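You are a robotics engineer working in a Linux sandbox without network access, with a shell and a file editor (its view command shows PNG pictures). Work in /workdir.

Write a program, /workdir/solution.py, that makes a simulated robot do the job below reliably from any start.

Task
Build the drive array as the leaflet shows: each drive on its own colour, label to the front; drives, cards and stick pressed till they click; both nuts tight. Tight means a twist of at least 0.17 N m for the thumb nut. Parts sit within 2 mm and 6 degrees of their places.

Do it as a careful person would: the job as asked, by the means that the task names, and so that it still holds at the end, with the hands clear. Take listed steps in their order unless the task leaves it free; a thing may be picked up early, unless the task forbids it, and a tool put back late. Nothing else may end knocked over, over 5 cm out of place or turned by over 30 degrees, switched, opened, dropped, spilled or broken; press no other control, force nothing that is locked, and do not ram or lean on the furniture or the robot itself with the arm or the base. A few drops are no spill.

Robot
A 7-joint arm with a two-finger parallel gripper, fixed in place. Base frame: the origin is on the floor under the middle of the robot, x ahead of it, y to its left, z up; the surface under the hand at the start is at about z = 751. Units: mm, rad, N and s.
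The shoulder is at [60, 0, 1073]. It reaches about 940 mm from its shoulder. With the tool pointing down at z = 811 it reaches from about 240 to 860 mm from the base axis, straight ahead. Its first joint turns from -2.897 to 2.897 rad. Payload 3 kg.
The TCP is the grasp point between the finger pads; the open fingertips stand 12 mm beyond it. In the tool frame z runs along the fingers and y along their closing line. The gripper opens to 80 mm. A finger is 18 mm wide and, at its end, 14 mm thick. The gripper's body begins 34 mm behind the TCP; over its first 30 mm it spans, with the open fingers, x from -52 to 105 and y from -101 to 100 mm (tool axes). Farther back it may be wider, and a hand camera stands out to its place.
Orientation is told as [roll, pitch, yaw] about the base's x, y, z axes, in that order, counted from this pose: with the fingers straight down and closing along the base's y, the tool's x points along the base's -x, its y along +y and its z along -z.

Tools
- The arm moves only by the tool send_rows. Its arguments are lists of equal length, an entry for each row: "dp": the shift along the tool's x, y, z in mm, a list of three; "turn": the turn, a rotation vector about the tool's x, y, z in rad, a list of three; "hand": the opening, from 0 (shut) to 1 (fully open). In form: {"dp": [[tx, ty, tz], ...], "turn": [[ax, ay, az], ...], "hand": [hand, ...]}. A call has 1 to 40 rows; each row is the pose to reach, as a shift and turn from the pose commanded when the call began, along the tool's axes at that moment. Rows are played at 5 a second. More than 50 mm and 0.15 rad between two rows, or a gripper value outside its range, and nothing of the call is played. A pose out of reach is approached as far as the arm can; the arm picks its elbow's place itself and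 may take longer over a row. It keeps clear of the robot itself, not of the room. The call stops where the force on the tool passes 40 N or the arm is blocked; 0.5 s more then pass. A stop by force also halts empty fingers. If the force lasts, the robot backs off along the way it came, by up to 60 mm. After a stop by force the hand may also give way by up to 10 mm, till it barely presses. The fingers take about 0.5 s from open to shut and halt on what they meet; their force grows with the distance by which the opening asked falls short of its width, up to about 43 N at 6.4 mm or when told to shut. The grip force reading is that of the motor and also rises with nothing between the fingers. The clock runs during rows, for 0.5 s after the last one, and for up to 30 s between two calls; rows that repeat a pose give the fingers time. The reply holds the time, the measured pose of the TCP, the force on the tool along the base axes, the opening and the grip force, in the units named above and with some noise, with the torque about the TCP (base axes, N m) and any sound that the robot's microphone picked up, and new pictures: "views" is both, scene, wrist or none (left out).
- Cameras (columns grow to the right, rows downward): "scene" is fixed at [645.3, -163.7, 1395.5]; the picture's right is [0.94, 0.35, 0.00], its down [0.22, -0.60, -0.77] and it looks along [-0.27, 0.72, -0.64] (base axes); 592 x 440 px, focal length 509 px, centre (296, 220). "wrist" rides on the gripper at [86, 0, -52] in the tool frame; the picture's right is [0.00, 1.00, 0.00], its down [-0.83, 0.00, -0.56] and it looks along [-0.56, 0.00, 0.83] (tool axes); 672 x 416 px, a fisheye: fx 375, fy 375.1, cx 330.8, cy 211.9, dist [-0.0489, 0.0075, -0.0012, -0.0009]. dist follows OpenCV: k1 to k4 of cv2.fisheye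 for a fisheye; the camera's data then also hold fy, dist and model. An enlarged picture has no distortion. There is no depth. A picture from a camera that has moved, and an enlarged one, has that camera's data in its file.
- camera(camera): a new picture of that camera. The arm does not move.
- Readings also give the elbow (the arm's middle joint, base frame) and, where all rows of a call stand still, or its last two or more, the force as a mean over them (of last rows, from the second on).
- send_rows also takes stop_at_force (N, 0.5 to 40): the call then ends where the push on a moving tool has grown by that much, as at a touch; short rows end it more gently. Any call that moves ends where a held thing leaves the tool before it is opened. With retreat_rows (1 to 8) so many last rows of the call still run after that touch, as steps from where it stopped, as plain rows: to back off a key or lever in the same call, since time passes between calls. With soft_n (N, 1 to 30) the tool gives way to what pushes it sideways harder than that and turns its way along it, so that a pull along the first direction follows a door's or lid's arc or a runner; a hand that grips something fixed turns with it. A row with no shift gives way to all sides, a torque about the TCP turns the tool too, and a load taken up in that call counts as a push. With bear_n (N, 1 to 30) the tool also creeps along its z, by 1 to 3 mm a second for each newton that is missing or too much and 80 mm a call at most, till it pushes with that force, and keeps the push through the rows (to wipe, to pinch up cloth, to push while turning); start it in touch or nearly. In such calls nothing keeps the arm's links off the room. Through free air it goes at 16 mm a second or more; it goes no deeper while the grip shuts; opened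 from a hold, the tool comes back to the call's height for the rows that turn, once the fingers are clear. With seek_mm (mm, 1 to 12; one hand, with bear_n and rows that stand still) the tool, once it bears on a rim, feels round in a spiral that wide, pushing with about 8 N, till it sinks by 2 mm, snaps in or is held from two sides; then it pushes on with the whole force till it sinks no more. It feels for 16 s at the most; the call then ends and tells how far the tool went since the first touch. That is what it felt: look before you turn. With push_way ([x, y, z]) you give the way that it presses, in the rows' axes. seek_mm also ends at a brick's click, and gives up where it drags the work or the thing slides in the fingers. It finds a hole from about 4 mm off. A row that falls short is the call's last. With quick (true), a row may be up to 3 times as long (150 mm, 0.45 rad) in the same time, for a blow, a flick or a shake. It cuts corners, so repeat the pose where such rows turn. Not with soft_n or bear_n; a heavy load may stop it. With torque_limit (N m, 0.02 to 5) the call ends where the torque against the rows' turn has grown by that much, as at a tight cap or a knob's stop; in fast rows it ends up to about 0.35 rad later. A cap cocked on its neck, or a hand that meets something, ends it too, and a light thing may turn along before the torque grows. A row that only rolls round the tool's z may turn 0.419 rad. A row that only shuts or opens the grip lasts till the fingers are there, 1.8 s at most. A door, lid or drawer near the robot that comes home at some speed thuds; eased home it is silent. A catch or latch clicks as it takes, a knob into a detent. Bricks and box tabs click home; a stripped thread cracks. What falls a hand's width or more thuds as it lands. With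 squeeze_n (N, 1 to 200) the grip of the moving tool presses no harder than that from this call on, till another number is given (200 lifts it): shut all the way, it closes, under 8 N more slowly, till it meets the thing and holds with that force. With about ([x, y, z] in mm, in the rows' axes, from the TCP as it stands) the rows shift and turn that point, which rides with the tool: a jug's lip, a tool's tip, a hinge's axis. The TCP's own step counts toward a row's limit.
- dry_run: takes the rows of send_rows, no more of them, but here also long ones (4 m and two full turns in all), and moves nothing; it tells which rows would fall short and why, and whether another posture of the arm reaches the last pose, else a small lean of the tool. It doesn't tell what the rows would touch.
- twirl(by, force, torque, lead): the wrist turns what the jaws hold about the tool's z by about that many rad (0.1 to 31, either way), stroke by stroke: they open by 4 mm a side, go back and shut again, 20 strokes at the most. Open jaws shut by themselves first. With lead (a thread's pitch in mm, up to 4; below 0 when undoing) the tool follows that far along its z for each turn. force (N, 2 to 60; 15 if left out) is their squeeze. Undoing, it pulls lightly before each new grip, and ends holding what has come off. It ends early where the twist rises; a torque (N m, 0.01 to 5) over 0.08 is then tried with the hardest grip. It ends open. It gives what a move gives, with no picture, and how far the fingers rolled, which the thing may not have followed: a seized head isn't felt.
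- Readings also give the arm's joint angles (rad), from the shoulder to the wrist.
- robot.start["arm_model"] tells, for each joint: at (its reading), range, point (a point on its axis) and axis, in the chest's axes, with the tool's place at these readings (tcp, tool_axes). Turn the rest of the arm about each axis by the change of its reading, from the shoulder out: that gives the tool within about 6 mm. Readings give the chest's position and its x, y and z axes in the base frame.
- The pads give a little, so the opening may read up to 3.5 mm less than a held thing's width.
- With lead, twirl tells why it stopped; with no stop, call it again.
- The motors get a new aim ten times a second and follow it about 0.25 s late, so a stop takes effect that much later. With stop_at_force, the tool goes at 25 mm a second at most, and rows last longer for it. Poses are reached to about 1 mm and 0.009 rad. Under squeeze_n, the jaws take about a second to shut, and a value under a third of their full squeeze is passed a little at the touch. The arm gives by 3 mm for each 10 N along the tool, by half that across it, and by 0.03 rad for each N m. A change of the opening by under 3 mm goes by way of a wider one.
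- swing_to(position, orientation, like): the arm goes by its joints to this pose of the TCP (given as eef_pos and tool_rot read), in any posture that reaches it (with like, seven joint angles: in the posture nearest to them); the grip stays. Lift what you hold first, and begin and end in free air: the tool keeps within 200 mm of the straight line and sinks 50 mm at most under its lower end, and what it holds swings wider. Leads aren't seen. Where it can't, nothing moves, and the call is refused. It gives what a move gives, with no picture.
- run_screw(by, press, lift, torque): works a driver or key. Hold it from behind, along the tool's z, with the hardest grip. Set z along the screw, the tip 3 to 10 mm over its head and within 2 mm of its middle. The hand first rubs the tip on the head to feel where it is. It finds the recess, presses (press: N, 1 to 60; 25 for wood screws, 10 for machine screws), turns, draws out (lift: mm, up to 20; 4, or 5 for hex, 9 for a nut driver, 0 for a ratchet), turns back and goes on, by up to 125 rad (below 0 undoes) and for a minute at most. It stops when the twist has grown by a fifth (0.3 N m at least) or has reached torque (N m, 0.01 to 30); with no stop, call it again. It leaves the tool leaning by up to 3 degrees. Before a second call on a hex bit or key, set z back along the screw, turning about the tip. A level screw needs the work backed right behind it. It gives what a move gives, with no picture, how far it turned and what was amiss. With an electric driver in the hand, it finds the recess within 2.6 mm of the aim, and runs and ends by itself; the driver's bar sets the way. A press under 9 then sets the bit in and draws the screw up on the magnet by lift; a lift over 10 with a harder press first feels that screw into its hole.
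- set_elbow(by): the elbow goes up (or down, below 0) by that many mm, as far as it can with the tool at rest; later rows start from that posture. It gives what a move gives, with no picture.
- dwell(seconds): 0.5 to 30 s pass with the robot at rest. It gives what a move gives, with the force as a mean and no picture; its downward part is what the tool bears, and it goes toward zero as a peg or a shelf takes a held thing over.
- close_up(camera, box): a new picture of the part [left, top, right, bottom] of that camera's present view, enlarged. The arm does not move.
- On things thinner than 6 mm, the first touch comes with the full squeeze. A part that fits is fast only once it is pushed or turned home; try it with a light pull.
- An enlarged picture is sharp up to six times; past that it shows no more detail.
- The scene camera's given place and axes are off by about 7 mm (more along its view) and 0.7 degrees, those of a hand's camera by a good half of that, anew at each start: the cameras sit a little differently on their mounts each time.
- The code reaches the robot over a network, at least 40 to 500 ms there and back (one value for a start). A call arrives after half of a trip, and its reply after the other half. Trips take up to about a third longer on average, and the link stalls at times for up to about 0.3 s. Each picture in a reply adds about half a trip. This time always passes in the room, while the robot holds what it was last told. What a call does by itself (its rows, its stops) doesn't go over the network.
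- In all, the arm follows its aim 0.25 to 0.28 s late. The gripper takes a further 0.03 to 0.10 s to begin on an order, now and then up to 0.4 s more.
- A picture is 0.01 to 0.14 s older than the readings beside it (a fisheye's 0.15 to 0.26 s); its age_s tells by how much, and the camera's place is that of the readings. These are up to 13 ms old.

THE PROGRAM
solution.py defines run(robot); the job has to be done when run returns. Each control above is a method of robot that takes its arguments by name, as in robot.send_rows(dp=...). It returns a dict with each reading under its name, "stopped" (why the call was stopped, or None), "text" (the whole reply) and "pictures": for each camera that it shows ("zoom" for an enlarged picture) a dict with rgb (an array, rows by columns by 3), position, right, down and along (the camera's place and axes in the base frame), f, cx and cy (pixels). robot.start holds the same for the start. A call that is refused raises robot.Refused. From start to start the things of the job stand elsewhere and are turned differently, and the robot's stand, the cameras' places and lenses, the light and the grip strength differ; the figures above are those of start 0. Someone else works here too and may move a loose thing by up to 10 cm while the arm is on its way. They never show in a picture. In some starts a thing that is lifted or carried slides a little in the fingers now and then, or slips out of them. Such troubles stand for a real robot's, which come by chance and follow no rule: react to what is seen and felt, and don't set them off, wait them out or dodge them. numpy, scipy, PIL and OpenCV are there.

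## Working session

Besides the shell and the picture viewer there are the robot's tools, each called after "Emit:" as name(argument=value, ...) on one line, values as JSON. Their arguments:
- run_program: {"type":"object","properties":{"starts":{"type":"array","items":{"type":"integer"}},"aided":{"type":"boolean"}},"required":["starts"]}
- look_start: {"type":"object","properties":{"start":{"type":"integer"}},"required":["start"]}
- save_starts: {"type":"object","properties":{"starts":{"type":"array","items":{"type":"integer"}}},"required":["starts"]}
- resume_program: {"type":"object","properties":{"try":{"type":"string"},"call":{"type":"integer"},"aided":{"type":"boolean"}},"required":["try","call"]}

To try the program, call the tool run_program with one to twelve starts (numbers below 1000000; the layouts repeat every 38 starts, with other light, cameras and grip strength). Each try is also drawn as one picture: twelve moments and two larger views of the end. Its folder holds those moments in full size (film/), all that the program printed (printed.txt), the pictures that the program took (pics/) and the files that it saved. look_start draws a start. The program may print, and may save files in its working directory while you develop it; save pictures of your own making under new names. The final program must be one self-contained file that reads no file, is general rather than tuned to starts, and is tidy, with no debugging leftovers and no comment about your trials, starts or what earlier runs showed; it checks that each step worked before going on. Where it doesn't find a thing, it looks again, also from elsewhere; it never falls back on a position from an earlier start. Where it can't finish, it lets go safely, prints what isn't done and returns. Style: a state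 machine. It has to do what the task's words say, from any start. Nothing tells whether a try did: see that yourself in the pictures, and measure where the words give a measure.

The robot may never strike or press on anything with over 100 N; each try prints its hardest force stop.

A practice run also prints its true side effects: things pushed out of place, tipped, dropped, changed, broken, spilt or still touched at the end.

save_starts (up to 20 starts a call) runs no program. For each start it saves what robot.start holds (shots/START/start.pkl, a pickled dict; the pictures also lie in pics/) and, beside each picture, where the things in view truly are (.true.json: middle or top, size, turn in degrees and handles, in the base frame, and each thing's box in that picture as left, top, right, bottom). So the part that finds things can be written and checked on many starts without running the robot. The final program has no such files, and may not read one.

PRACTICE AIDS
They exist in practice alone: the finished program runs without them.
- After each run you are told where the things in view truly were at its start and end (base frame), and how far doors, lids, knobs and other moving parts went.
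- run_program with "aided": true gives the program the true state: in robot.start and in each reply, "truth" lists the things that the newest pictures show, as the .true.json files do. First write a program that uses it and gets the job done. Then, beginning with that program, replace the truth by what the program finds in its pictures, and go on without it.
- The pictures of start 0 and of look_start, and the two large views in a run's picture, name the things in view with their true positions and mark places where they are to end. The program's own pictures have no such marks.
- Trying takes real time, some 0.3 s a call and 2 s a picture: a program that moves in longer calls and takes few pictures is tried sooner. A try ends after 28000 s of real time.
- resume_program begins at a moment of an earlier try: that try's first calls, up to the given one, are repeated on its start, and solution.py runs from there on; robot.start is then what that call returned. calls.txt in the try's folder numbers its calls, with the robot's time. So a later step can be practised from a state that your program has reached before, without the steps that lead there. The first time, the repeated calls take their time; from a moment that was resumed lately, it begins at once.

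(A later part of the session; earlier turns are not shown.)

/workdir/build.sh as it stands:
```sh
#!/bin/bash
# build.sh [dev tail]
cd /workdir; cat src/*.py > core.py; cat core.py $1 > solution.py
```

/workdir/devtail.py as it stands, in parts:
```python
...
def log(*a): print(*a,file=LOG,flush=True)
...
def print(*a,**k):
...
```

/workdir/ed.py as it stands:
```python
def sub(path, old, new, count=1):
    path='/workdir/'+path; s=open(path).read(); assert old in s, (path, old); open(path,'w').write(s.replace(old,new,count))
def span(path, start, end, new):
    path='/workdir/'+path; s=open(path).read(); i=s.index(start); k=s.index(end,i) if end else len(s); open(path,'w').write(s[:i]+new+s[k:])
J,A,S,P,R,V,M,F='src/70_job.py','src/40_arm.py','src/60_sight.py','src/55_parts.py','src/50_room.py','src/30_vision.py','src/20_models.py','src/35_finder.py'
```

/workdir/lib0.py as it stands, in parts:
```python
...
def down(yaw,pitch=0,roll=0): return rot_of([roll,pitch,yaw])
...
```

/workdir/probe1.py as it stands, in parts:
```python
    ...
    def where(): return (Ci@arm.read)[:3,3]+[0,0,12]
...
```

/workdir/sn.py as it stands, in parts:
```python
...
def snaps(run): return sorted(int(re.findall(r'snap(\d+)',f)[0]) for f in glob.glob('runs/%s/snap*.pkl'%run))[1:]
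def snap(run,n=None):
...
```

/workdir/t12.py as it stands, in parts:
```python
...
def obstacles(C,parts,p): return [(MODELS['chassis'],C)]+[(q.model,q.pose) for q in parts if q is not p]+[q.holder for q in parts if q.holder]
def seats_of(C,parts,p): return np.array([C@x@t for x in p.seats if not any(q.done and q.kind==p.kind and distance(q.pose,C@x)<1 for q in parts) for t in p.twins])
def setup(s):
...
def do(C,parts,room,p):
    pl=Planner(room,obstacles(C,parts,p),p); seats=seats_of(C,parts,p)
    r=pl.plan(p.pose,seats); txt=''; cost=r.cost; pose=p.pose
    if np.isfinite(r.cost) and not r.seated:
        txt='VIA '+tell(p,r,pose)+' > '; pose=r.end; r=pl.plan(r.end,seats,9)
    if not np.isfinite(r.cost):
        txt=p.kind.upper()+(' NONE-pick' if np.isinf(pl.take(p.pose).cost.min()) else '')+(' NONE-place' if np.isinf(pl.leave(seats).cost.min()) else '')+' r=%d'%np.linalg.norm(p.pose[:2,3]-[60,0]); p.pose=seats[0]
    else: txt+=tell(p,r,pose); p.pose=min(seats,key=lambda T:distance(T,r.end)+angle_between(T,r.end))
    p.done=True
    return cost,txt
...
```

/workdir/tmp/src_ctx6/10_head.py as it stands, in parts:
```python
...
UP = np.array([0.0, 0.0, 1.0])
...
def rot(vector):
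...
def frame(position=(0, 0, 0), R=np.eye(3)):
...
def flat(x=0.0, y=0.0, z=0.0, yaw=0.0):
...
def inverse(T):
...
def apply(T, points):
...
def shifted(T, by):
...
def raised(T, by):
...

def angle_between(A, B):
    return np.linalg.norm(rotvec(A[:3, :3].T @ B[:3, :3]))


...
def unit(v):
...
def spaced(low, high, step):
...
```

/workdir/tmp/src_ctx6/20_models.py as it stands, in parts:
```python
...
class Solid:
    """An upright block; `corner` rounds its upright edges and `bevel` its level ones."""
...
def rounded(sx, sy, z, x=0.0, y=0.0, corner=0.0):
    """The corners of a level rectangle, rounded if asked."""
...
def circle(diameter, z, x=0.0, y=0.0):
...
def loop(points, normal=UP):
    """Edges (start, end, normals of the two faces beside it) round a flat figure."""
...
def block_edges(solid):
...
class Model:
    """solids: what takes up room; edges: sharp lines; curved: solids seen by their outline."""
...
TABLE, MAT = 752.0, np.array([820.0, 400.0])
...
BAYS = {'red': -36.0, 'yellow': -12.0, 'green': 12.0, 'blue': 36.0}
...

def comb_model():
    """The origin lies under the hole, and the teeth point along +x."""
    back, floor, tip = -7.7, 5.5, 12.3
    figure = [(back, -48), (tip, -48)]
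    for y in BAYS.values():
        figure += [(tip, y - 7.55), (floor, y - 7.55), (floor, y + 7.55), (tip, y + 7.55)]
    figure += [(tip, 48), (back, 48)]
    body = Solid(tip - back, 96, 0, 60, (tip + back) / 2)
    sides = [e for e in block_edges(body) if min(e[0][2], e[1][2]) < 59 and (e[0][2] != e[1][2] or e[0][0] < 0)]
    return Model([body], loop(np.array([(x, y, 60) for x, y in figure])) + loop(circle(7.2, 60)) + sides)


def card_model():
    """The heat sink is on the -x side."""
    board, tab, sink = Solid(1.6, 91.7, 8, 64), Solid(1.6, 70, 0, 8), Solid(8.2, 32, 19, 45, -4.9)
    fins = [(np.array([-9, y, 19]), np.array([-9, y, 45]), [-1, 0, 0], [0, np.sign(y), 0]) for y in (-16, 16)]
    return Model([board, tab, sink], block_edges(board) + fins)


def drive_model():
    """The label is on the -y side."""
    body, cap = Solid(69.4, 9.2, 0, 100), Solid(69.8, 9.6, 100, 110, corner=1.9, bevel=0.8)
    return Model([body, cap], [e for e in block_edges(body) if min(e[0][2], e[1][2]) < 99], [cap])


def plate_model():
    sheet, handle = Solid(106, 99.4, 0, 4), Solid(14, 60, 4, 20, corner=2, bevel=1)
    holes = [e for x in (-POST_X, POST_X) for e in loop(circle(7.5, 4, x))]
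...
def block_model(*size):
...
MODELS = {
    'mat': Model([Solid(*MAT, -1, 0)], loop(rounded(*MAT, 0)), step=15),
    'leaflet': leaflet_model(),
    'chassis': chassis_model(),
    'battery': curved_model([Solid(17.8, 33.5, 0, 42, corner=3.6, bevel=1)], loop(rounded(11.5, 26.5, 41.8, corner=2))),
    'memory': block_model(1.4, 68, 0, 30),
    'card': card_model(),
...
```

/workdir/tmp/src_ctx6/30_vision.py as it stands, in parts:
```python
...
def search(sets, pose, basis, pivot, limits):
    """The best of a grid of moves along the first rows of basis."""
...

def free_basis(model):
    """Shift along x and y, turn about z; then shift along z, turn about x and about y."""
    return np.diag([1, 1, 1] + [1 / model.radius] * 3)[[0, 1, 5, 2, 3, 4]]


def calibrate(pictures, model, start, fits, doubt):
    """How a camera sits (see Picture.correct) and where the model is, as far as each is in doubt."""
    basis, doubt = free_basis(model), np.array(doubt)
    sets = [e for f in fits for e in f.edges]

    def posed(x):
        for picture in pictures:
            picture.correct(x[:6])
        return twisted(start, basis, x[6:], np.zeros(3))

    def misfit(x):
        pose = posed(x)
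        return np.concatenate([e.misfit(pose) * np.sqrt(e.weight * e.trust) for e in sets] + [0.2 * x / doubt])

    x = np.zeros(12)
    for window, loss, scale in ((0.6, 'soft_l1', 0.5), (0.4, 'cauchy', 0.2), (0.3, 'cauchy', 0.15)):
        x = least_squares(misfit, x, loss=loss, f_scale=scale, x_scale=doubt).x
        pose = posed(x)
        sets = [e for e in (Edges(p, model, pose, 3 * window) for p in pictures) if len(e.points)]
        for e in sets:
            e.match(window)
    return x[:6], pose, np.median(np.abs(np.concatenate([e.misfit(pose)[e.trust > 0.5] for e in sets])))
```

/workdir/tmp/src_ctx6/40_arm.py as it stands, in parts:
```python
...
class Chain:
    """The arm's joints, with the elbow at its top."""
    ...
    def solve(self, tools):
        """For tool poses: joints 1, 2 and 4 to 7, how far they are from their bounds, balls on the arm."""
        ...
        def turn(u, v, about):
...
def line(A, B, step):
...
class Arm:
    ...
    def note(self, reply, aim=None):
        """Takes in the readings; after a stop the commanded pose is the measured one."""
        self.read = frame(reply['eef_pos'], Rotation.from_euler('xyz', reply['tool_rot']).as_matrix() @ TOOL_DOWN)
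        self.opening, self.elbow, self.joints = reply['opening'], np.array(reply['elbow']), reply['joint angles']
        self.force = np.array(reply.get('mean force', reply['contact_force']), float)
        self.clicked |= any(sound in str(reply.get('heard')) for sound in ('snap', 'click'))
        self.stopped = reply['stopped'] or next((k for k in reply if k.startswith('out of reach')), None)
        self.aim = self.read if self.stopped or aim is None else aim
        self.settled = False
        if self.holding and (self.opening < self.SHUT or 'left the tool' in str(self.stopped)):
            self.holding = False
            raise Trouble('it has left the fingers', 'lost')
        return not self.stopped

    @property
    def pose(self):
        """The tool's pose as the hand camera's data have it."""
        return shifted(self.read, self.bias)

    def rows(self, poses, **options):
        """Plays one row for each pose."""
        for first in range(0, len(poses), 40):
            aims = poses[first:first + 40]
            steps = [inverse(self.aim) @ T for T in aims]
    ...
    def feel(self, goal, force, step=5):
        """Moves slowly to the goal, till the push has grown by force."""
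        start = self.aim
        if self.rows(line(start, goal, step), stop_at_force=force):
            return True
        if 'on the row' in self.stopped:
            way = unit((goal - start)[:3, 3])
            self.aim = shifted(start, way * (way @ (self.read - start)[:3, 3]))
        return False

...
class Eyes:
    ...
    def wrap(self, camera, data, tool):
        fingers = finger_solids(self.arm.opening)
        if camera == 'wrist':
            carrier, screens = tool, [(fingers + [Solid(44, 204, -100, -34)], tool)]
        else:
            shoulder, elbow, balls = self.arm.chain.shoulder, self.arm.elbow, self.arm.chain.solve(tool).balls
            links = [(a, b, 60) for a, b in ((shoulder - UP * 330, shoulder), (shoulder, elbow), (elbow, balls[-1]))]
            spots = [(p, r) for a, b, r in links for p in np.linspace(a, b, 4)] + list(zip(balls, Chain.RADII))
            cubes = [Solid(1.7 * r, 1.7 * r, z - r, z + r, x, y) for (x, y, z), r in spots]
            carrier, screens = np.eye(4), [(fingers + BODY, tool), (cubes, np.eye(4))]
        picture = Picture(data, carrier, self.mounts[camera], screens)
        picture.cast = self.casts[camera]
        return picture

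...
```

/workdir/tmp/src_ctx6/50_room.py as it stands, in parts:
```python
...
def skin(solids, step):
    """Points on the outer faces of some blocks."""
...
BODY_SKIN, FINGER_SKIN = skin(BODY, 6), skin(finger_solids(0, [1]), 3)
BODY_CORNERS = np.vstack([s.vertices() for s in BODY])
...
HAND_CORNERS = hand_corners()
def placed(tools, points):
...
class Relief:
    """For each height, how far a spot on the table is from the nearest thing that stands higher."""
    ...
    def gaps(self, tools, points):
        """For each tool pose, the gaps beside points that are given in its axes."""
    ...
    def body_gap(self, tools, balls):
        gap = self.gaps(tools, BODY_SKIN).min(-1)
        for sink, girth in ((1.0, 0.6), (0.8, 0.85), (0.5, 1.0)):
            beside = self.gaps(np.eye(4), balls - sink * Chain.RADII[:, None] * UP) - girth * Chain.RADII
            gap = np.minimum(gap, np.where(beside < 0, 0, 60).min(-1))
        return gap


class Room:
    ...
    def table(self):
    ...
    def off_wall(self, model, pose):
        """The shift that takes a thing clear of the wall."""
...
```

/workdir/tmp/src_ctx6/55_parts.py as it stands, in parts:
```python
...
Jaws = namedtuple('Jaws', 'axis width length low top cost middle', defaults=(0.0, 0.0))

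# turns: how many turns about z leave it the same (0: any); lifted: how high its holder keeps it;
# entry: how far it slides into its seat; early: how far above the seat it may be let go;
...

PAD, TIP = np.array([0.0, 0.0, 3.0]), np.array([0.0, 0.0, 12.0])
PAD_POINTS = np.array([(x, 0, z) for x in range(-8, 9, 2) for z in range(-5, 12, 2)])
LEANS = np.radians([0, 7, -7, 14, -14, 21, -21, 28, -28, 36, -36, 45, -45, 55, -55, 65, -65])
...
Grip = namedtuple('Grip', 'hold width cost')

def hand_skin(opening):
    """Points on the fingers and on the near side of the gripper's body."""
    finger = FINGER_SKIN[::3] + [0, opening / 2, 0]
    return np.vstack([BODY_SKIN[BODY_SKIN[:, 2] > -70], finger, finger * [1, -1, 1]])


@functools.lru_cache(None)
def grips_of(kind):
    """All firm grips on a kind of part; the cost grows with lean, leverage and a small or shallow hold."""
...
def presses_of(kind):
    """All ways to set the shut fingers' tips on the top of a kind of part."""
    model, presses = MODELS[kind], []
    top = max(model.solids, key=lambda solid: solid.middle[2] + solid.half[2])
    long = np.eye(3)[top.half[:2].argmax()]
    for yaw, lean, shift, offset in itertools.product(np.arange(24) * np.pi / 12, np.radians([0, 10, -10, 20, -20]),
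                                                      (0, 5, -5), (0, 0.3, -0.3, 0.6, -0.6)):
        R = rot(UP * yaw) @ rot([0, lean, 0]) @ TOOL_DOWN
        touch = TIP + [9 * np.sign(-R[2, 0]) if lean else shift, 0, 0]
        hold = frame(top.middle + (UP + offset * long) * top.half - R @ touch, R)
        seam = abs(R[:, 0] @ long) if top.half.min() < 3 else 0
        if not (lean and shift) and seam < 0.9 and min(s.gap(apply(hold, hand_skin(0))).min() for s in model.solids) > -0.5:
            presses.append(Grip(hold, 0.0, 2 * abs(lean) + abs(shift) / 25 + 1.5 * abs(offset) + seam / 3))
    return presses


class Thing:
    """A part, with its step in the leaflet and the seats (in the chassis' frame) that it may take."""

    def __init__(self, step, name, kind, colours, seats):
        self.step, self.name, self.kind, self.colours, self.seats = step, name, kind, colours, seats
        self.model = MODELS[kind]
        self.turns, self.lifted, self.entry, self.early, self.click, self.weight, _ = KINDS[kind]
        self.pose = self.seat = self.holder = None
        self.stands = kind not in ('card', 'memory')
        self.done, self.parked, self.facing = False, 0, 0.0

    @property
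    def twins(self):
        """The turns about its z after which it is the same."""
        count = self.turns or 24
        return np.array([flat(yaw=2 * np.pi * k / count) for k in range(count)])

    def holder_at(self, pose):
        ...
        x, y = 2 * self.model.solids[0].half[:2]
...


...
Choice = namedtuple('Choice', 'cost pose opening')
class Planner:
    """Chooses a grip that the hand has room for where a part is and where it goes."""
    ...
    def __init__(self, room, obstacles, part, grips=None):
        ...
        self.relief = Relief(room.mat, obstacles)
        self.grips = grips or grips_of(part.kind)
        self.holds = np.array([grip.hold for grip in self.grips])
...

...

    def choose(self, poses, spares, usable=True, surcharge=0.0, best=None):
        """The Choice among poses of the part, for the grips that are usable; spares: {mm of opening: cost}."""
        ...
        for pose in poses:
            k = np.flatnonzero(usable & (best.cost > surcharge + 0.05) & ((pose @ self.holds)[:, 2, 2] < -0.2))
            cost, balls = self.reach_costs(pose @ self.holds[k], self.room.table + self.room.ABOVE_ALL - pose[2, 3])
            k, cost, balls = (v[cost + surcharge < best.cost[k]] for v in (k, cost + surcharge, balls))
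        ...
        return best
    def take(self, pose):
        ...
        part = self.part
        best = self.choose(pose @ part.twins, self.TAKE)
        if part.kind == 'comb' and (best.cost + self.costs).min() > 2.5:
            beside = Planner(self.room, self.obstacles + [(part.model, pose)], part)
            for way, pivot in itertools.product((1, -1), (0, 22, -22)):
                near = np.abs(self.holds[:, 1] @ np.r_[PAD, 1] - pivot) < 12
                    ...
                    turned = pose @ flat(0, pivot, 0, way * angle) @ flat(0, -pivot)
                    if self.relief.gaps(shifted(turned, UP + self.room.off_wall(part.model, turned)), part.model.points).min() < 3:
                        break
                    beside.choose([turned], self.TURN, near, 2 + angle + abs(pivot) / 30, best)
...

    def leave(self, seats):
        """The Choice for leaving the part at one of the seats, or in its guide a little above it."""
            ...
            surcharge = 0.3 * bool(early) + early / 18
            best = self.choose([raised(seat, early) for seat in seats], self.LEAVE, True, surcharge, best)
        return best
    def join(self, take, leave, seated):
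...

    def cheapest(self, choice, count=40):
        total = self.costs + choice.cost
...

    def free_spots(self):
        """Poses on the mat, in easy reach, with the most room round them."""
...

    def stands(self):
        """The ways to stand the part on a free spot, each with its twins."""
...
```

```bash
cd /workdir && python3 - <<'E'
import re,glob,collections,numpy as np
for d in sorted(glob.glob('runs/029_*')):
    out=[];qs=[]
    for l in open(d+'/log.txt'):
        m=re.search(r'fit (\d+)\s+chassis q(\S+) \[(.*?)\] d \[(.*?)\].* s(\S+)',l)
        if m:
            q=float(m.group(2)); qs.append(q); dd=np.array(m.group(4).split(),float)
            if q<.88 or np.abs(dd).max()>1.2 or int(m.group(3) or 0)<40: out.append('%s:q%s n%s d%.1f s%s'%(m.group(1),m.group(2),m.group(3),np.abs(dd).max(),m.group(5)))
    print(d[-2:],len(qs),np.median(qs),' | '.join(out[:14]))
E
```

```text
10 19 0.94 0:q0.99 n275 d24.4 s0.90 | 25:q1.00 n10 d0.2 s0.28 | 37:q0.84 n11 d1.6 s0.94 | 43:q0.92 n85 d1.7 s0.15 | 75:q0.81 n62 d0.2 s0.09 | 81:q0.85 n49 d0.8 s0.10 | 87:q0.71 n47 d1.6 s0.12 | 96:q1.00 n24 d1.8 s0.11 | 102:q0.64 n48 d1.5 s0.18 | 115:q0.84 n16 d1.5 s0.31
16 19 0.98 23:q1.00 n10 d0.0 s0.29 | 89:q0.73 n19 d1.0 s0.16 | 102:q0.58 n10 d2.1 s0.93 | 103:q0.93 n39 d1.7 s0.39
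t2 19 0.96 0:q0.96 n281 d3.9 s1.05 | 12:q0.84 n104 d0.2 s0.12 | 25:q1.00 n10 d0.4 s0.28 | 67:q0.87 n71 d0.4 s0.08 | 79:q0.86 n57 d0.5 s0.10 | 85:q1.00 n32 d1.6 s0.09 | 91:q0.89 n56 d1.6 s0.08 | 98:q0.49 n10 d1.6 s0.99 | 99:q0.82 n17 d2.4 s0.97
21 56 0.685 0:q0.99 n291 d13.4 s0.27 | 24:q1.00 n10 d0.3 s0.33 | 52:q0.84 n31 d1.1 s0.31 | 74:q0.00 n d2.7 s99.00 | 75:q0.71 n17 d3.7 s0.46 | 77:q0.71 n147 d3.2 s0.09 | 78:q0.58 n34 d1.9 s0.14 | 79:q0.75 n22 d5.1 s0.15 | 81:q0.76 n145 d2.2 s0.09 | 87:q0.82 n90 d0.1 s0.13 | 94:q0.81 n49 d1.0 s0.19 | 101:q0.54 n41 d0.7 s0.16 | 102:q0.55 n11 d1.0 s0.46 | 103:q0.66 n80 d0.4 s0.15
24 22 0.975 0:q0.98 n291 d9.8 s0.30 | 25:q0.99 n12 d0.5 s0.23 | 60:q1.00 n9 d2.5 s0.40 | 62:q0.95 n206 d2.4 s0.07 | 63:q1.00 n9 d2.8 s0.40 | 65:q0.95 n205 d3.0 s0.06 | 83:q0.83 n48 d0.7 s0.09 | 95:q0.76 n29 d1.5 s0.09 | 101:q0.89 n52 d2.3 s0.13 | 108:q0.84 n21 d1.4 s0.26
30 19 0.98 0:q1.00 n283 d16.5 s0.45 | 25:q1.00 n14 d0.8 s0.24 | 83:q0.79 n46 d1.1 s0.10 | 95:q1.00 n27 d1.7 s0.10 | 101:q0.87 n46 d1.7 s0.09 | 108:q0.93 n23 d1.0 s0.19
34 32 0.875 0:q1.00 n296 d8.9 s0.45 | 25:q1.00 n10 d0.8 s0.30 | 31:q0.99 n178 d1.3 s0.09 | 85:q0.56 n89 d0.8 s0.08 | 92:q0.80 n45 d0.2 s0.10 | 98:q1.00 n29 d0.0 s0.09 | 99:q0.71 n37 d5.2 s0.37 | 101:q0.76 n31 d0.4 s0.11 | 102:q0.82 n49 d0.4 s0.16 | 104:q0.79 n29 d0.4 s0.12 | 105:q0.80 n49 d0.4 s0.15 | 107:q0.76 n31 d0.7 s0.17 | 108:q0.82 n49 d0.8 s0.16 | 110:q0.72 n30 d0.7 s0.12
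t7 19 0.96 0:q0.99 n289 d5.9 s0.64 | 25:q1.00 n10 d1.0 s0.30 | 47:q0.87 n96 d0.8 s0.09 | 100:q0.65 n5 d1.9 s0.94 | 106:q0.72 n55 d1.6 s0.09 | 113:q0.84 n23 d1.4 s0.20
```

```bash
cd /workdir
python3 - <<'E'
from ed import *
span(M,'def comb_model():','def card_model():','''def comb_model():
    """The origin lies under the hole, and the teeth point along +x; the grooves flare at the top."""
    back, tip, ahead = -7.7, 12.3, np.array([1.0, 0, 0])
    body = Solid(tip - back, 96, 0, 60, (tip + back) / 2)
    edges = [e for e in block_edges(body) if e[0][2] != e[1][2]]
    for floor, half, z, normal in ((5.5, 7.55, 60, UP), (7.8, 5.2, 0, -UP)):
        grooves = [p for y in BAYS.values() for p in ((tip, y - half), (floor, y - half), (floor, y + half), (tip, y + half))]
        figure = np.array([(x, y, z) for x, y in [(back, -48), (tip, -48), *grooves, (tip, 48), (back, 48)]])
        edges += [(a, b, normal, unit(np.cross(b - a, UP))) for a, b, _, _ in loop(figure)] + loop(circle(7.2, z), normal)
    for y, side in itertools.product(BAYS.values(), (1, -1)):
        knee = (tip, y + 5.2 * side, 53.3)
        edges += [(knee, end, ahead, ahead) for end in ((tip, y + 5.2 * side, 0), (tip, y + 7.55 * side, 60))]
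    return Model([body], edges)


def memory_model():
    """Either side has a gold strip and four chips."""
    board = Solid(1.4, 68, 0, 30)
    edges = block_edges(board)
    for normal in np.array([(1.0, 0, 0), (-1.0, 0, 0)]):
        edges.append((0.7 * normal + (0, -34, 5.4), 0.7 * normal + (0, 34, 5.4), normal, normal))
        for y in (-24, -8, 8, 24):
            edges += loop(np.roll(rounded(11, 11.7, 0, y, 17.15), 1, axis=1) + 1.9 * normal, normal)
    return Model([board], edges)


''')
sub(M,"'memory': block_model(1.4, 68, 0, 30)","'memory': memory_model()")

# ---- vision: basis along the base axes
span(V,'def free_basis(model):','def calibrate(','''def free_basis(model, R=np.eye(3)):
    """Shift along x and y, turn about z; then shift along z, turn about x and about y; R: the model's turn."""
    return np.kron(np.diag([1, 1 / model.radius]), R)[[0, 1, 5, 2, 3, 4]]


def evidence(found):
    """By how many edge pieces those that were seen outweigh those that were not."""
    return (found.quality - 0.55) * sum(e.weight.sum() for e in found.edges)


''')

# ---- arm
sub(A,'''        """Moves slowly to the goal, till the push has grown by force."""
        start = self.aim
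        if self.rows(line(start, goal, step), stop_at_force=force):
            return True
        if 'on the row' in self.stopped:
            way = unit((goal - start)[:3, 3])
''','''        """Moves slowly to the goal, till it pushes with that force; a load that it sheds does not count."""
        start, way = self.aim, unit((goal - self.aim)[:3, 3])
        if self.rows(line(start, goal, step), stop_at_force=min(force + max(self.force @ way - 2, 0), 40)):
            return True
        if 'on the row' in self.stopped:
''')
sub(A,"self.opening, self.elbow, self.joints = reply['opening'], np.array(reply['elbow']), reply['joint angles']","self.opening, self.joints = reply['opening'], reply['joint angles']")
sub(A,'''            shoulder, elbow, balls = self.arm.chain.shoulder, self.arm.elbow, self.arm.chain.solve(tool).balls
''','''            shoulder, (joints, _, balls) = self.arm.chain.shoulder, self.arm.chain.solve(tool)
            elbow = shoulder + rot(UP * joints[0]) @ rot([0, joints[1], 0]) @ [Chain.KNEE, 0, Chain.UPPER]
''')

# ---- room
sub(R,'''        gap = self.gaps(tools, BODY_SKIN).min(-1)
''','''        above = placed(self.back @ tools, BODY_CORNERS)[..., 2].min(-1)
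        gap = np.minimum(self.gaps(tools, BODY_SKIN).min(-1), above + 1)
''')
E
python3 - <<'E'
import os; os.chdir('/workdir'); os.system('./build.sh')
from sn import *
import json
for n in snaps('029_start7')[3:40:6]:
    d=snap('029_start7',n); ch=Chain(d['start']); q=ch.solve(d['arm']['read']).joints
    print(d['arm']['elbow'], ch.shoulder+rot(UP*q[0])@rot([0,q[1],0])@[Chain.KNEE,0,Chain.UPPER])
E
```

```text
[ 230.8    1.2 1349.4] [ 229.1    20.66 1351.8 ]
[ 187.7   17.6 1375.2] [ 186.82   17.46 1373.6 ]
[  66.9   -1.2 1401.8] [  67.15    0.26 1399.62]
[ 215.1  -68.3 1350.3] [ 220.18  -52.83 1352.82]
[ 109.   -20.4 1396. ] [ 111.45  -18.44 1395.1 ]
[ 265.8   47.2 1322.9] [ 266.28   47.83 1321.83]
[ 218.7  -24.6 1353.4] [ 220.44   -2.16 1357.62]
```

```bash
cd /workdir && diff -rq tmp/src_ctx6 src; diff -r tmp/src_ctx6 src | grep -c '^[<>]'; ./build.sh devtail.py; python3 lint.py core.py; grep -n "elbow" src/*.py
```

```text
Files tmp/src_ctx6/20_models.py and src/20_models.py differ
Files tmp/src_ctx6/30_vision.py and src/30_vision.py differ
Files tmp/src_ctx6/40_arm.py and src/40_arm.py differ
Files tmp/src_ctx6/50_room.py and src/50_room.py differ
58
undefined set()
unused ['evidence', 'run']
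unknown attrs {'mean'}
unread attrs set()
free gather {'others', 'floor', 'pictures', 'model'}
free posed {'basis', 'pictures', 'start'}
free misfit {'doubt', 'posed', 'sets'}
free pair {'posts'}
free merit {'model', 'others', 'floor', 'part'}
free merit {'others', 'probes', 'normal', 'part', 'slant'}
long [258, 1276, 1633]
src/40_arm.py:8:    """The arm's joints, with the elbow at its top."""
src/40_arm.py:118:        """Goes by the joints, and so keeps the elbow at its top."""
src/40_arm.py:186:            elbow = shoulder + rot(UP * joints[0]) @ rot([0, joints[1], 0]) @ [Chain.KNEE, 0, Chain.UPPER]
src/40_arm.py:187:            links = [(a, b, 60) for a, b in ((shoulder - UP * 330, shoulder), (shoulder, elbow), (elbow, balls[-1]))]
src/60_sight.py:86:        """Straight up, across above everything, and straight down; a drifted elbow is righted high up."""
```

```bash
cd /workdir && python3 - <<'E'
from ed import *
sub('src/10_head.py','def angle_between(','''def upright(T):
    return T[2, 2] > 0.85


def angle_between(''')
span(P,"# turns: how many turns about z","PAD, TIP =",'''# turns, flips: how many turns about z (0: any) and about x leave it the same; sides: on which it may
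# come to lie; lifted: how high its holder keeps it; entry: how far it slides into its seat; early: how
# far above the seat it may be let go; click: whether it is pressed home; weight: in N.
Kind = namedtuple('Kind', 'turns flips sides lifted entry early click weight jaws')
KINDS = {
    'battery': Kind(2, 1, 'yx', 0, 8, 4, False, 0.5, [Jaws(0, 17.8, 28, 2, 41.5), Jaws(1, 33.5, 12, 2, 41.5, 0.1)]),
    'memory': Kind(2, 1, 'x', 6, 5, 0, True, 0.1, [Jaws(0, 4, 64, 8, 29), Jaws(1, 68, 1.4, 8, 30, 0.5)]),
    'card': Kind(1, 1, 'xX', 6, 8, 4, True, 0.5, [Jaws(0, 1.6, 91.7, 10, 64)]),
    'filter': Kind(2, 4, 'x', 6, 10, 6, False, 0.2, [Jaws(0, 6, 59.7, 10, 60), Jaws(1, 59.7, 6, 10, 60, 0.1)]),
    'stick': Kind(2, 1, 'yx', 6, 11, 4, True, 0.1, [Jaws(1, 8, 13, 14, 47), Jaws(0, 18, 3, 14, 47, 0.2)]),
    'fan': Kind(2, 4, 'x', 0, 10, 6, False, 0.8, [Jaws(1, 59.7, 24.8, 2, 60), Jaws(0, 24.8, 59.7, 2, 60, 0.2)]),
    'comb': Kind(1, 1, 'yYxX', 0, 134, 28, False, 1.05, [Jaws(0, 20, 96, 2, 60, middle=2.3)]),
    'sleeve': Kind(0, 2, 'y', 0, 74, 16, False, 0.3, [Jaws(0, 15, 1, 2, 57)]),
    'drive': Kind(1, 1, 'y', 6, 54, 10, True, 1.1, [Jaws(0, 69.8, 9.2, 60, 110), Jaws(1, 9.6, 69.8, 60, 110, 0.2)]),
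    'plate': Kind(2, 1, '', 0, 17, 0, False, 1.4, [Jaws(0, 14, 58, 4, 19.5)]),
    'nut': Kind(0, 1, 'yz', 0, 13, 0, False, 0.4, [Jaws(0, 24, 1, 10, 20)]),
}
ON_POSTS, SWAYING = ('comb', 'sleeve', 'plate', 'nut'), ('memory', 'drive')

# The quarter turns that bring the side along an axis (a capital: against it) down.
SIDES = {'x': (0, 1, 0), 'X': (0, -1, 0), 'y': (-1, 0, 0), 'Y': (1, 0, 0), 'z': (2, 0, 0)}

''')
span(P,"@functools.lru_cache(None)\ndef grips_of","@functools.lru_cache(None)\ndef presses_of",'''def hold_at(pad, across, approach):
    R = np.c_[np.cross(across, approach), across, approach]
    return frame(pad - R @ PAD, R)


def hand_fits(model, hold, width):
    """Whether the hand, holding the part like that, touches it with nothing but its pads."""
    pads = apply(hold, PAD_POINTS + [[(0, width / 2, 0)], [(0, -width / 2, 0)]])
    return (min(solid.gap(pads).min() for solid in model.solids) > -0.7
            and min(solid.gap(apply(hold, hand_skin(width + 6))).min() for solid in model.solids) > 1)


@functools.lru_cache(None)
def grips_of(kind):
    """All firm grips on an upright part; the cost grows with lean, leverage and a small or shallow hold."""
    grips = []
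    for jaws in KINDS[kind].jaws:
        across = np.eye(3)[jaws.axis]
        along = np.cross(UP, across)
        reach = jaws.length / 2 - 4
        offsets = spaced(0, reach, 11) if reach > 2 else [0, 3, 6.5] if kind in ('drive', 'sleeve') else [0]
        depths = [d for d in (24, 16, 8, 4.5, 1) if jaws.top - d > jaws.low]
        sides = (1, -1) if KINDS[kind].turns == 1 else (1,)
        for side, offset, lean, depth in itertools.product(sides, np.unique([offsets, np.negative(offsets)]),
                                                           LEANS, depths):
            hold = hold_at(across * jaws.middle + along * offset + UP * (jaws.top - depth),
                           side * across, rot(across * lean) @ -UP)
            pad = apply(hold, PAD_POINTS)
            on = (np.abs(pad @ along) < jaws.length / 2 + 0.6) & (pad[:, 2] > jaws.low) & (pad[:, 2] < jaws.top)
            share = on.mean() * 18 / min(max(jaws.length, 2), 18)
            if share > 0.3 and hand_fits(MODELS[kind], hold, jaws.width):
                leverage = abs(offset) / (12 if reach <= 2 else 40)
                slight = 2 * max(0.9 - share, 0) ** 2 + ((22 - depth) ** 2 - (22 - depths[0]) ** 2) / 250
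                grips.append(Grip(hold, jaws.width, jaws.cost + 0.8 * abs(lean) + lean ** 2 + leverage + slight))
    return grips


@functools.lru_cache(None)
def grips_all_round(kind):
    """Grips on a fallen part; some take it with just the corner of the pads that comes down to the table."""
    model, grips = MODELS[kind], []
    low, high = model.corners.min(0), model.corners.max(0)
    for solid, axis, angle in itertools.product(model.solids, range(3), np.radians(np.arange(0, 360, 7.5))):
        width, inplane = 2 * solid.half[axis], [(axis + 1) % 3, (axis + 2) % 3]
        if not 5 < width < 72 or (axis == 1 and not KINDS[kind].turns):
            continue
        face = np.maximum(solid.half - np.array([solid.corner, solid.corner, solid.bevel]) * (0.3 if axis == 2 else 1), 1)
        corner = 9 * (abs(np.sin(angle)) + abs(np.cos(angle))) + 1
        across, approach = np.eye(3)[axis], np.zeros(3)
        approach[inplane] = np.cos(angle), np.sin(angle)
        places = [[*solid.middle[k] + np.unique(spaced(-1, 1, 10 / face[k]) * max(face[k] - 5, 0)),
                   low[k] + corner, high[k] - corner] for k in inplane]
        for place, side in itertools.product(itertools.product(*places), (1, -1)):
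            pad = solid.middle.copy()
            pad[inplane] = place
            hold = hold_at(pad, side * across, approach)
            on = (np.abs(apply(hold, PAD_POINTS) - solid.middle) <= face).all(1).sum()
            if on > 3 and hand_fits(model, hold, width):
                leverage = KINDS[kind].weight * np.linalg.norm(pad - model.middle) / 60
                grips.append(Grip(hold, width, 4 / np.sqrt(on) + leverage))
    return grips


''')
sub(P,'def hand_skin(opening):','@functools.lru_cache(None)\ndef hand_skin(opening):')
sub(P,'''        if not (lean and shift) and seam < 0.9 and min(s.gap(apply(hold, hand_skin(0))).min() for s in model.solids) > -0.5:
''','''        gap = min(solid.gap(apply(hold, hand_skin(0))).min() for solid in model.solids)
        if not (lean and shift) and seam < 0.9 and gap > -0.5:
''')
span(P,"class Thing:","    @property\n    def twins",'''def turned_over(model, turn):
    """That turn about the middle of the box that holds the model."""
    middle = (model.corners.min(0) + model.corners.max(0)) / 2
    return frame(middle, rot(turn)) @ frame(-middle)


def lying(model, side):
    """The model's pose as it lies on that side, over the origin."""
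    R = rot(np.pi / 2 * np.array(SIDES[side]))
    corners = model.corners @ R.T
    return frame(-np.r_[(corners.min(0) + corners.max(0))[:2] / 2, corners[:, 2].min()], R)


class Thing:
    """A part, with its step in the leaflet and the seats (in the chassis' frame) that it may take.

    rests: its poses on a bare table; strayed: whether it has been lost from sight, and so may have fallen.
    """

    def __init__(self, step, name, kind, colours, seats):
        self.step, self.name, self.kind, self.colours, self.seats = step, name, kind, colours, seats
        self.model = MODELS[kind]
        self.turns, self.flips, sides, self.lifted, self.entry, self.early, self.click, self.weight, _ = KINDS[kind]
        self.rests = [np.eye(4)] * (kind not in ('card', 'memory')) + [lying(self.model, side) for side in sides]
        self.pose = self.seat = self.holder = None
        self.done, self.strayed, self.parked, self.facing = False, False, 0, 0.0

    def lose(self):
        self.pose, self.strayed = None, True

    def regrips(self, pose):
        """How often the hand has to turn it, from that pose, till it stands."""
        level = any(abs(pose[2, jaws.axis]) < 0.5 for jaws in KINDS[self.kind].jaws)
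        return 0 if upright(pose) else 1 if pose[2, 2] > -0.5 and (level or not self.turns) else 2

''')
sub(P,"self.grips = grips or grips_of(part.kind)","self.grips = grips or (grips_of if upright(part.pose) else grips_all_round)(part.kind)")
sub(P,'''            k = np.flatnonzero(usable & (best.cost > surcharge + 0.05) & ((pose @ self.holds)[:, 2, 2] < -0.2))
''','''            k = np.flatnonzero(usable & (best.cost > surcharge + 0.05) & self.feasible(pose))
            if not len(k):
                continue
''')
sub(P,'''    def choose(self, poses, spares''','''    def feasible(self, pose):
        """Which grips on the part at that pose point downward, close level and keep above the table."""
        rows = pose[2] @ self.holds
        lowest = (rows[:, :3] @ HAND_CORNERS.T).min(1) + rows[:, 3]
        return (rows[:, 2] < -0.2) & (np.abs(rows[:, 1]) < 0.2) & (lowest > self.room.table - 1)

    def choose(self, poses, spares''')
sub(P,'''        best = self.choose(pose @ part.twins, self.TAKE)
        if part.kind == 'comb' and (best.cost + self.costs).min() > 2.5:
            beside = Planner(self.room, self.obstacles + [(part.model, pose)], part)
''','''        turns = np.arange(1 if upright(pose) else part.flips) * 2 * np.pi / part.flips
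        best = self.choose(np.vstack([pose @ turned_over(part.model, (a, 0, 0)) @ part.twins for a in turns]), self.TAKE)
        if part.kind == 'comb' and upright(pose) and (best.cost + self.costs).min() > 2.5:
            beside = Planner(self.room, self.obstacles + [(part.model, pose)], part)
''')
sub(P,'''                    if self.relief.gaps(shifted(turned, UP + self.room.off_wall(part.model, turned)), part.model.points).min() < 3:
''','''                    drawn = shifted(turned, UP + self.room.off_wall(part.model, turned))
                    if self.relief.gaps(drawn, part.model.corners).min() < 3 or self.relief.gaps(drawn, part.model.points).min() < 3:
''')
sub(P,'''self.relief.gaps(drawn, part.model.corners).min() < 3 or ''','')
sub(P,'def leave(self, seats):','def leave(self, seats, usable=True):')
sub(P,'self.LEAVE, True, surcharge','self.LEAVE, usable, surcharge')
span(P,"    def cheapest(self, choice","    def free_spots",'''    def cheapest(self, costs, count=40):
        total = self.costs + costs
        return total <= min(np.sort(total)[:count][-1], 99)

''')
span(P,"    def stands(self):",None,'''    def stands(self, rest):
        """The ways to set the part on a free spot in that rest, each with its twins."""
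        twins = self.part.twins if upright(rest) else np.eye(4)[None]
        yaws = np.arange(0, 2 * np.pi / len(twins) - 0.01, np.pi / 6)
        return [spot @ flat(yaw=yaw) @ rest @ twins for spot in self.free_spots() for yaw in yaws]

    def to_rest(self, take):
        """The Plan to a free spot, where the part rests as nearly upright as the grips allow."""
        for rest in self.part.rests:
            usable = self.cheapest(np.where(self.feasible(raised(rest, self.room.table)), take.cost, np.inf), 150)
            poses = [pose for twins in self.stands(rest) for pose in twins]
            plan = self.join(take, self.choose(poses, self.TAKE, usable), False)
            if np.isfinite(plan.cost):
                break
        return plan

    def plan(self, pose, seats):
        """The cheapest Plan: to a seat, or to a free spot from where another grip takes it there."""
        part, take = self.part, self.take(pose)
        if not upright(pose):
            seated, parked = self.join(take, self.leave(seats, np.isfinite(take.cost)), True), self.to_rest(take)
            return seated if seated.cost + 4 < parked.cost + 2 * part.parked + 6 * part.regrips(parked.end) else parked
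        leave = self.leave(seats)
        best = self.join(take, leave, True)
        if part.turns == 1 and angle_between(best.start, pose) > 0.1:
            best = best._replace(cost=np.inf)
        detour = 1.5 + 2 * bool(part.holder) + 2 * part.parked
        least = (self.costs + take.cost).min() + (self.costs + leave.cost).min() + self.costs.min() + detour
        if best.cost > least and upright(part.rests[0]):
            first, second = self.cheapest(take.cost), self.cheapest(leave.cost)
            for poses in self.stands(part.rests[0]):
                there = self.join(take, self.choose(poses, self.TAKE, first), False)
                if there.cost < best.cost:
                    cost = there.cost + self.join(self.choose(poses, self.TAKE, second), leave, True).cost + detour
                    if cost < best.cost:
                        best = there._replace(cost=cost)
        return best

    def onward(self, seats):
        """The Plan for the part as it is held: to one of the seats if that can be, else to a free spot."""
        held = Choice(np.zeros(1), np.eye(4)[None], np.full(1, 80.0))
        plan = self.join(held, self.leave(seats), True)
        return plan if np.isfinite(plan.cost) else self.to_rest(held)
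''')
E
./build.sh; sed -i 's/pl.plan(r.end,seats,9)/pl.plan(r.end,seats)/' t12.py; cat > t28.py <<'E'
from t12 import *
np.set_printoptions(precision=1,suppress=True)
rng=np.random.default_rng(int(sys.argv[1])); kinds=sys.argv[2].split(',')
def side(T): k=np.abs(T[2,:3]).argmax(); return ('XYU' if T[2,k]>0 else 'xyz')[k]
for kind in kinds:
    t0=time.time(); g=grips_all_round(kind); print(kind,len(g),'%.1fs'%(time.time()-t0))
    for sd in KINDS[kind].sides+('z' if kind in('comb','battery') else ''):
      for rep in range(3):
        s=int(rng.integers(38)); C,parts,room=setup(s); P=[p for p in parts if p.kind==kind]
        if not P: continue
        p=P[0]
        for q in parts:
            if q.step<p.step: q.pose=seats_of(C,parts,q)[0]; q.done=True
        rel=Relief(room.mat,obstacles(C,parts,p))
        while True:
            T=flat(*(p.pose[:2,3]+rng.normal(0,60,2)),752,rng.uniform(0,6.3))@lying(p.model,sd); m=apply(inverse(room.mat),apply(T,p.model.corners))
            if rel.gaps(raised(T,1),skin(p.model.solids,5)).min()>3 and (np.abs(m[:,:2])<MAT/2).all(): break
        p.pose=T; out=[]
        for k in range(5):
            t0=time.time(); r=Planner(room,obstacles(C,parts,p),p).plan(p.pose,seats_of(C,parts,p))
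            if np.isinf(r.cost): out.append('NONE'); break
            a,b=r.start@r.grip.hold,r.end@r.grip.hold
            out.append('%s>%s %.1f(g%.1f) w%d %d/%d %.0fs'%(side(p.pose),'SEAT' if r.seated else side(r.end),r.cost,r.grip.cost,r.grip.width,np.degrees(np.arccos(-a[2,2]))*np.sign(a[2,0]),np.degrees(np.arccos(-b[2,2]))*np.sign(b[2,0]),time.time()-t0))
            if r.seated or upright(r.end): break
            p.pose=r.end; p.parked+=1
        print('  ',s,'r%d'%np.linalg.norm(T[:2,3]-[60,0]),' | '.join(out),flush=True)
E
(timeout 550 python3 t28.py 1 battery,memory,card,filter,stick,fan > tmp/a.txt 2>&1 &  timeout 550 python3 t28.py 1 sleeve,drive,nut,comb > tmp/b.txt 2>&1; wait); cat tmp/a.txt tmp/b.txt
```

```text
battery 10308 4.6s
   17 r382 y>y 0.5(g0.5) w42 14/14 2s | y>y 0.5(g0.5) w17 22/22 2s | y>y 0.5(g0.5) w17 22/22 2s | y>y 0.5(g0.5) w17 22/22 2s | y>y 0.5(g0.5) w17 22/22 2s
   19 r424 y>y 0.5(g0.5) w17 37/37 3s | y>y 0.5(g0.5) w17 37/37 2s | y>y 0.5(g0.5) w17 37/37 2s | y>y 0.5(g0.5) w17 37/37 2s | y>y 0.5(g0.5) w17 37/37 2s
   37 r338 y>y 0.5(g0.5) w42 -22/-22 2s | y>y 0.5(g0.5) w42 -14/-14 2s | y>y 0.5(g0.5) w42 -14/-14 2s | y>y 0.5(g0.5) w42 -14/-14 2s | y>y 0.5(g0.5) w42 -14/-14 2s
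   5 r349 x>U 1.2(g0.8) w33 -22/67 1s
   11 r404 x>U 1.1(g0.8) w33 -22/67 1s
   20 r412 x>x 0.5(g0.5) w42 -15/-14 2s | x>x 0.5(g0.5) w42 -14/-14 2s | x>x 0.5(g0.5) w42 -14/-14 2s | x>x 0.5(g0.5) w42 -14/-14 3s | x>x 0.5(g0.5) w42 -14/-14 3s
   17 r427 z>y 1.4(g0.7) w17 -37/52 2s | y>y 0.5(g0.5) w17 22/22 2s | y>y 0.5(g0.5) w17 22/22 2s | y>y 0.5(g0.5) w17 22/22 2s | y>y 0.5(g0.5) w17 22/22 1s
   29 r418 z>y 1.0(g0.7) w17 -37/52 2s | y>y 0.5(g0.5) w17 37/37 2s | y>y 0.5(g0.5) w17 14/14 2s | y>y 0.5(g0.5) w17 14/14 2s | y>y 0.5(g0.5) w17 14/14 2s
   17 r373 z>y 0.9(g0.6) w17 60/-29 2s | y>y 0.5(g0.5) w17 22/22 1s | y>y 0.5(g0.5) w17 22/22 1s | y>y 0.5(g0.5) w17 22/22 1s | y>y 0.5(g0.5) w17 22/22 2s
memory 1428 1.0s
   24 r718 NONE
   20 r639 NONE
   29 r509 NONE
card 560 11.9s
   12 r425 NONE
   31 r512 NONE
   3 r501 NONE
   13 r546 NONE
   33 r580 NONE
   31 r560 NONE
filter 8256 6.3s
   14 r511 x>U 1.7(g1.7) w59 45/-45 1s
   27 r593 x>U 1.3(g1.2) w59 -14/74 2s
   35 r604 x>U 2.0(g1.2) w59 -14/75 2s
stick 4698 7.4s
   11 r542 y>U 3.1(g1.7) w18 -14/75 1s
   0 r481 y>U 2.1(g2.0) w18 -22/67 1s
   32 r584 y>y 1.6(g1.5) w18 -14/-14 1s | y>y 1.5(g1.5) w18 14/14 1s | y>y 1.5(g1.5) w18 14/14 1s | y>y 1.5(g1.5) w18 14/14 1s | y>y 1.5(g1.5) w18 14/14 1s
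   6 r319 x>x 2.0(g1.2) w8 0/0 1s | x>x 0.6(g0.6) w8 22/22 2s | x>x 0.6(g0.6) w8 22/22 1s | x>x 0.6(g0.6) w8 22/22 2s | x>x 0.6(g0.6) w8 22/22 1s
   24 r481 x>x 1.8(g1.2) w8 0/0 2s | x>x 0.5(g0.5) w8 -7/-7 1s | x>x 0.5(g0.5) w8 -7/-7 1s | x>x 0.5(g0.5) w8 -7/-7 2s | x>x 0.5(g0.5) w8 -7/-7 2s
   25 r484 x>U 0.8(g0.7) w8 -22/67 1s
fan 12024 6.5s
   1 r432 x>U 0.6(g0.6) w59 -22/67 3s
   37 r647 x>U 0.7(g0.6) w59 -22/67 4s
   27 r440 x>U 1.0(g0.8) w59 45/-45 3s
sleeve 4528 2.4s
   17 r448 y>U 1.9(g1.4) w15 -14/75 6s
   19 r806 y>y 1.2(g0.8) w57 -7/-7 4s | y>U 1.7(g1.5) w15 44/-45 6s
   37 r401 y>SEAT 2.0(g1.4) w15 22/-67 6s
drive 7912 19.4s
   5 r619 y>y 1.4(g0.9) w69 15/14 2s | y>y 0.9(g0.9) w69 14/14 2s | y>y 0.9(g0.9) w69 14/14 2s | y>y 0.9(g0.9) w69 14/14 2s | y>y 0.9(g0.9) w69 14/14 2s
   17 r557 y>U 1.2(g1.2) w69 45/-44 1s
   29 r814 y>U 3.4(g1.3) w69 -15/75 1s
nut 688 3.9s
   11 r752 y>SEAT 2.1(g1.8) w24 -14/75 1s
   33 r507 y>y 2.4(g1.8) w24 0/0 1s | y>SEAT 3.2(g1.8) w24 14/-75 1s
   27 r686 y>y 1.8(g1.8) w24 -14/-14 1s | y>SEAT 2.3(g1.8) w24 22/-67 1s
   27 r651 z>z 3.7(g2.0) w24 -29/-30 1s | z>z 1.8(g1.8) w24 37/37 1s | z>z 1.8(g1.8) w24 37/37 1s | z>z 1.8(g1.8) w24 37/37 1s | z>z 1.8(g1.8) w24 37/37 1s
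   29 r519 z>z 1.8(g1.8) w24 37/37 1s | z>z 1.8(g1.8) w24 37/37 1s | z>z 1.8(g1.8) w24 37/37 1s | z>z 1.8(g1.8) w24 37/37 1s | z>z 1.8(g1.8) w24 37/37 1s
   9 r610 z>z 2.1(g2.0) w24 -7/-7 1s | z>z 1.8(g1.8) w24 37/37 1s | z>z 1.8(g1.8) w24 37/37 1s | z>z 1.8(g1.8) w24 37/37 1s | z>z 1.8(g1.8) w24 37/37 1s
comb 8692 7.7s
   19 r717 y>y 0.9(g0.7) w60 -29/-29 1s | y>U 0.9(g0.7) w20 52/-37 2s
   18 r617 y>U 1.8(g1.3) w20 -15/75 2s
   9 r538 y>U 1.7(g1.1) w20 -37/52 2s
   28 r665 Y>Y 0.8(g0.8) w20 7/7 2s | Y>U 0.9(g0.9) w20 -22/67 3s
   35 r803 Y>Y 0.8(g0.8) w60 -14/-14 1s | Y>U 2.3(g1.1) w20 -14/75 2s
   22 r677 Y>U 1.3(g1.3) w20 -14/75 3s
   1 r700 x>y 1.7(g1.3) w60 45/-45 1s | y>U 2.3(g1.1) w20 -14/75 2s
   37 r760 x>x 1.9(g0.6) w60 0/0 2s | x>x 1.2(g0.8) w60 14/14 2s | x>y 0.5(g0.5) w60 -22/67 1s | y>U 2.7(g1.1) w20 -15/75 2s
   14 r843 x>Y 1.6(g0.7) w60 -22/67 1s | Y>U 0.6(g0.6) w20 67/-22 3s
   7 r597 X>y 2.3(g0.6) w60 -15/74 2s | y>U 2.1(g1.0) w20 -14/75 2s
   2 r821 NONE
   18 r611 X>Y 1.1(g0.8) w60 -14/75 2s | Y>U 0.7(g0.6) w20 67/-22 4s
   10 r651 NONE
   5 r594 NONE
   2 r859 z>y 1.0(g0.8) w20 -30/59 2s | y>U 2.0(g0.9) w20 -14/75 2s
```

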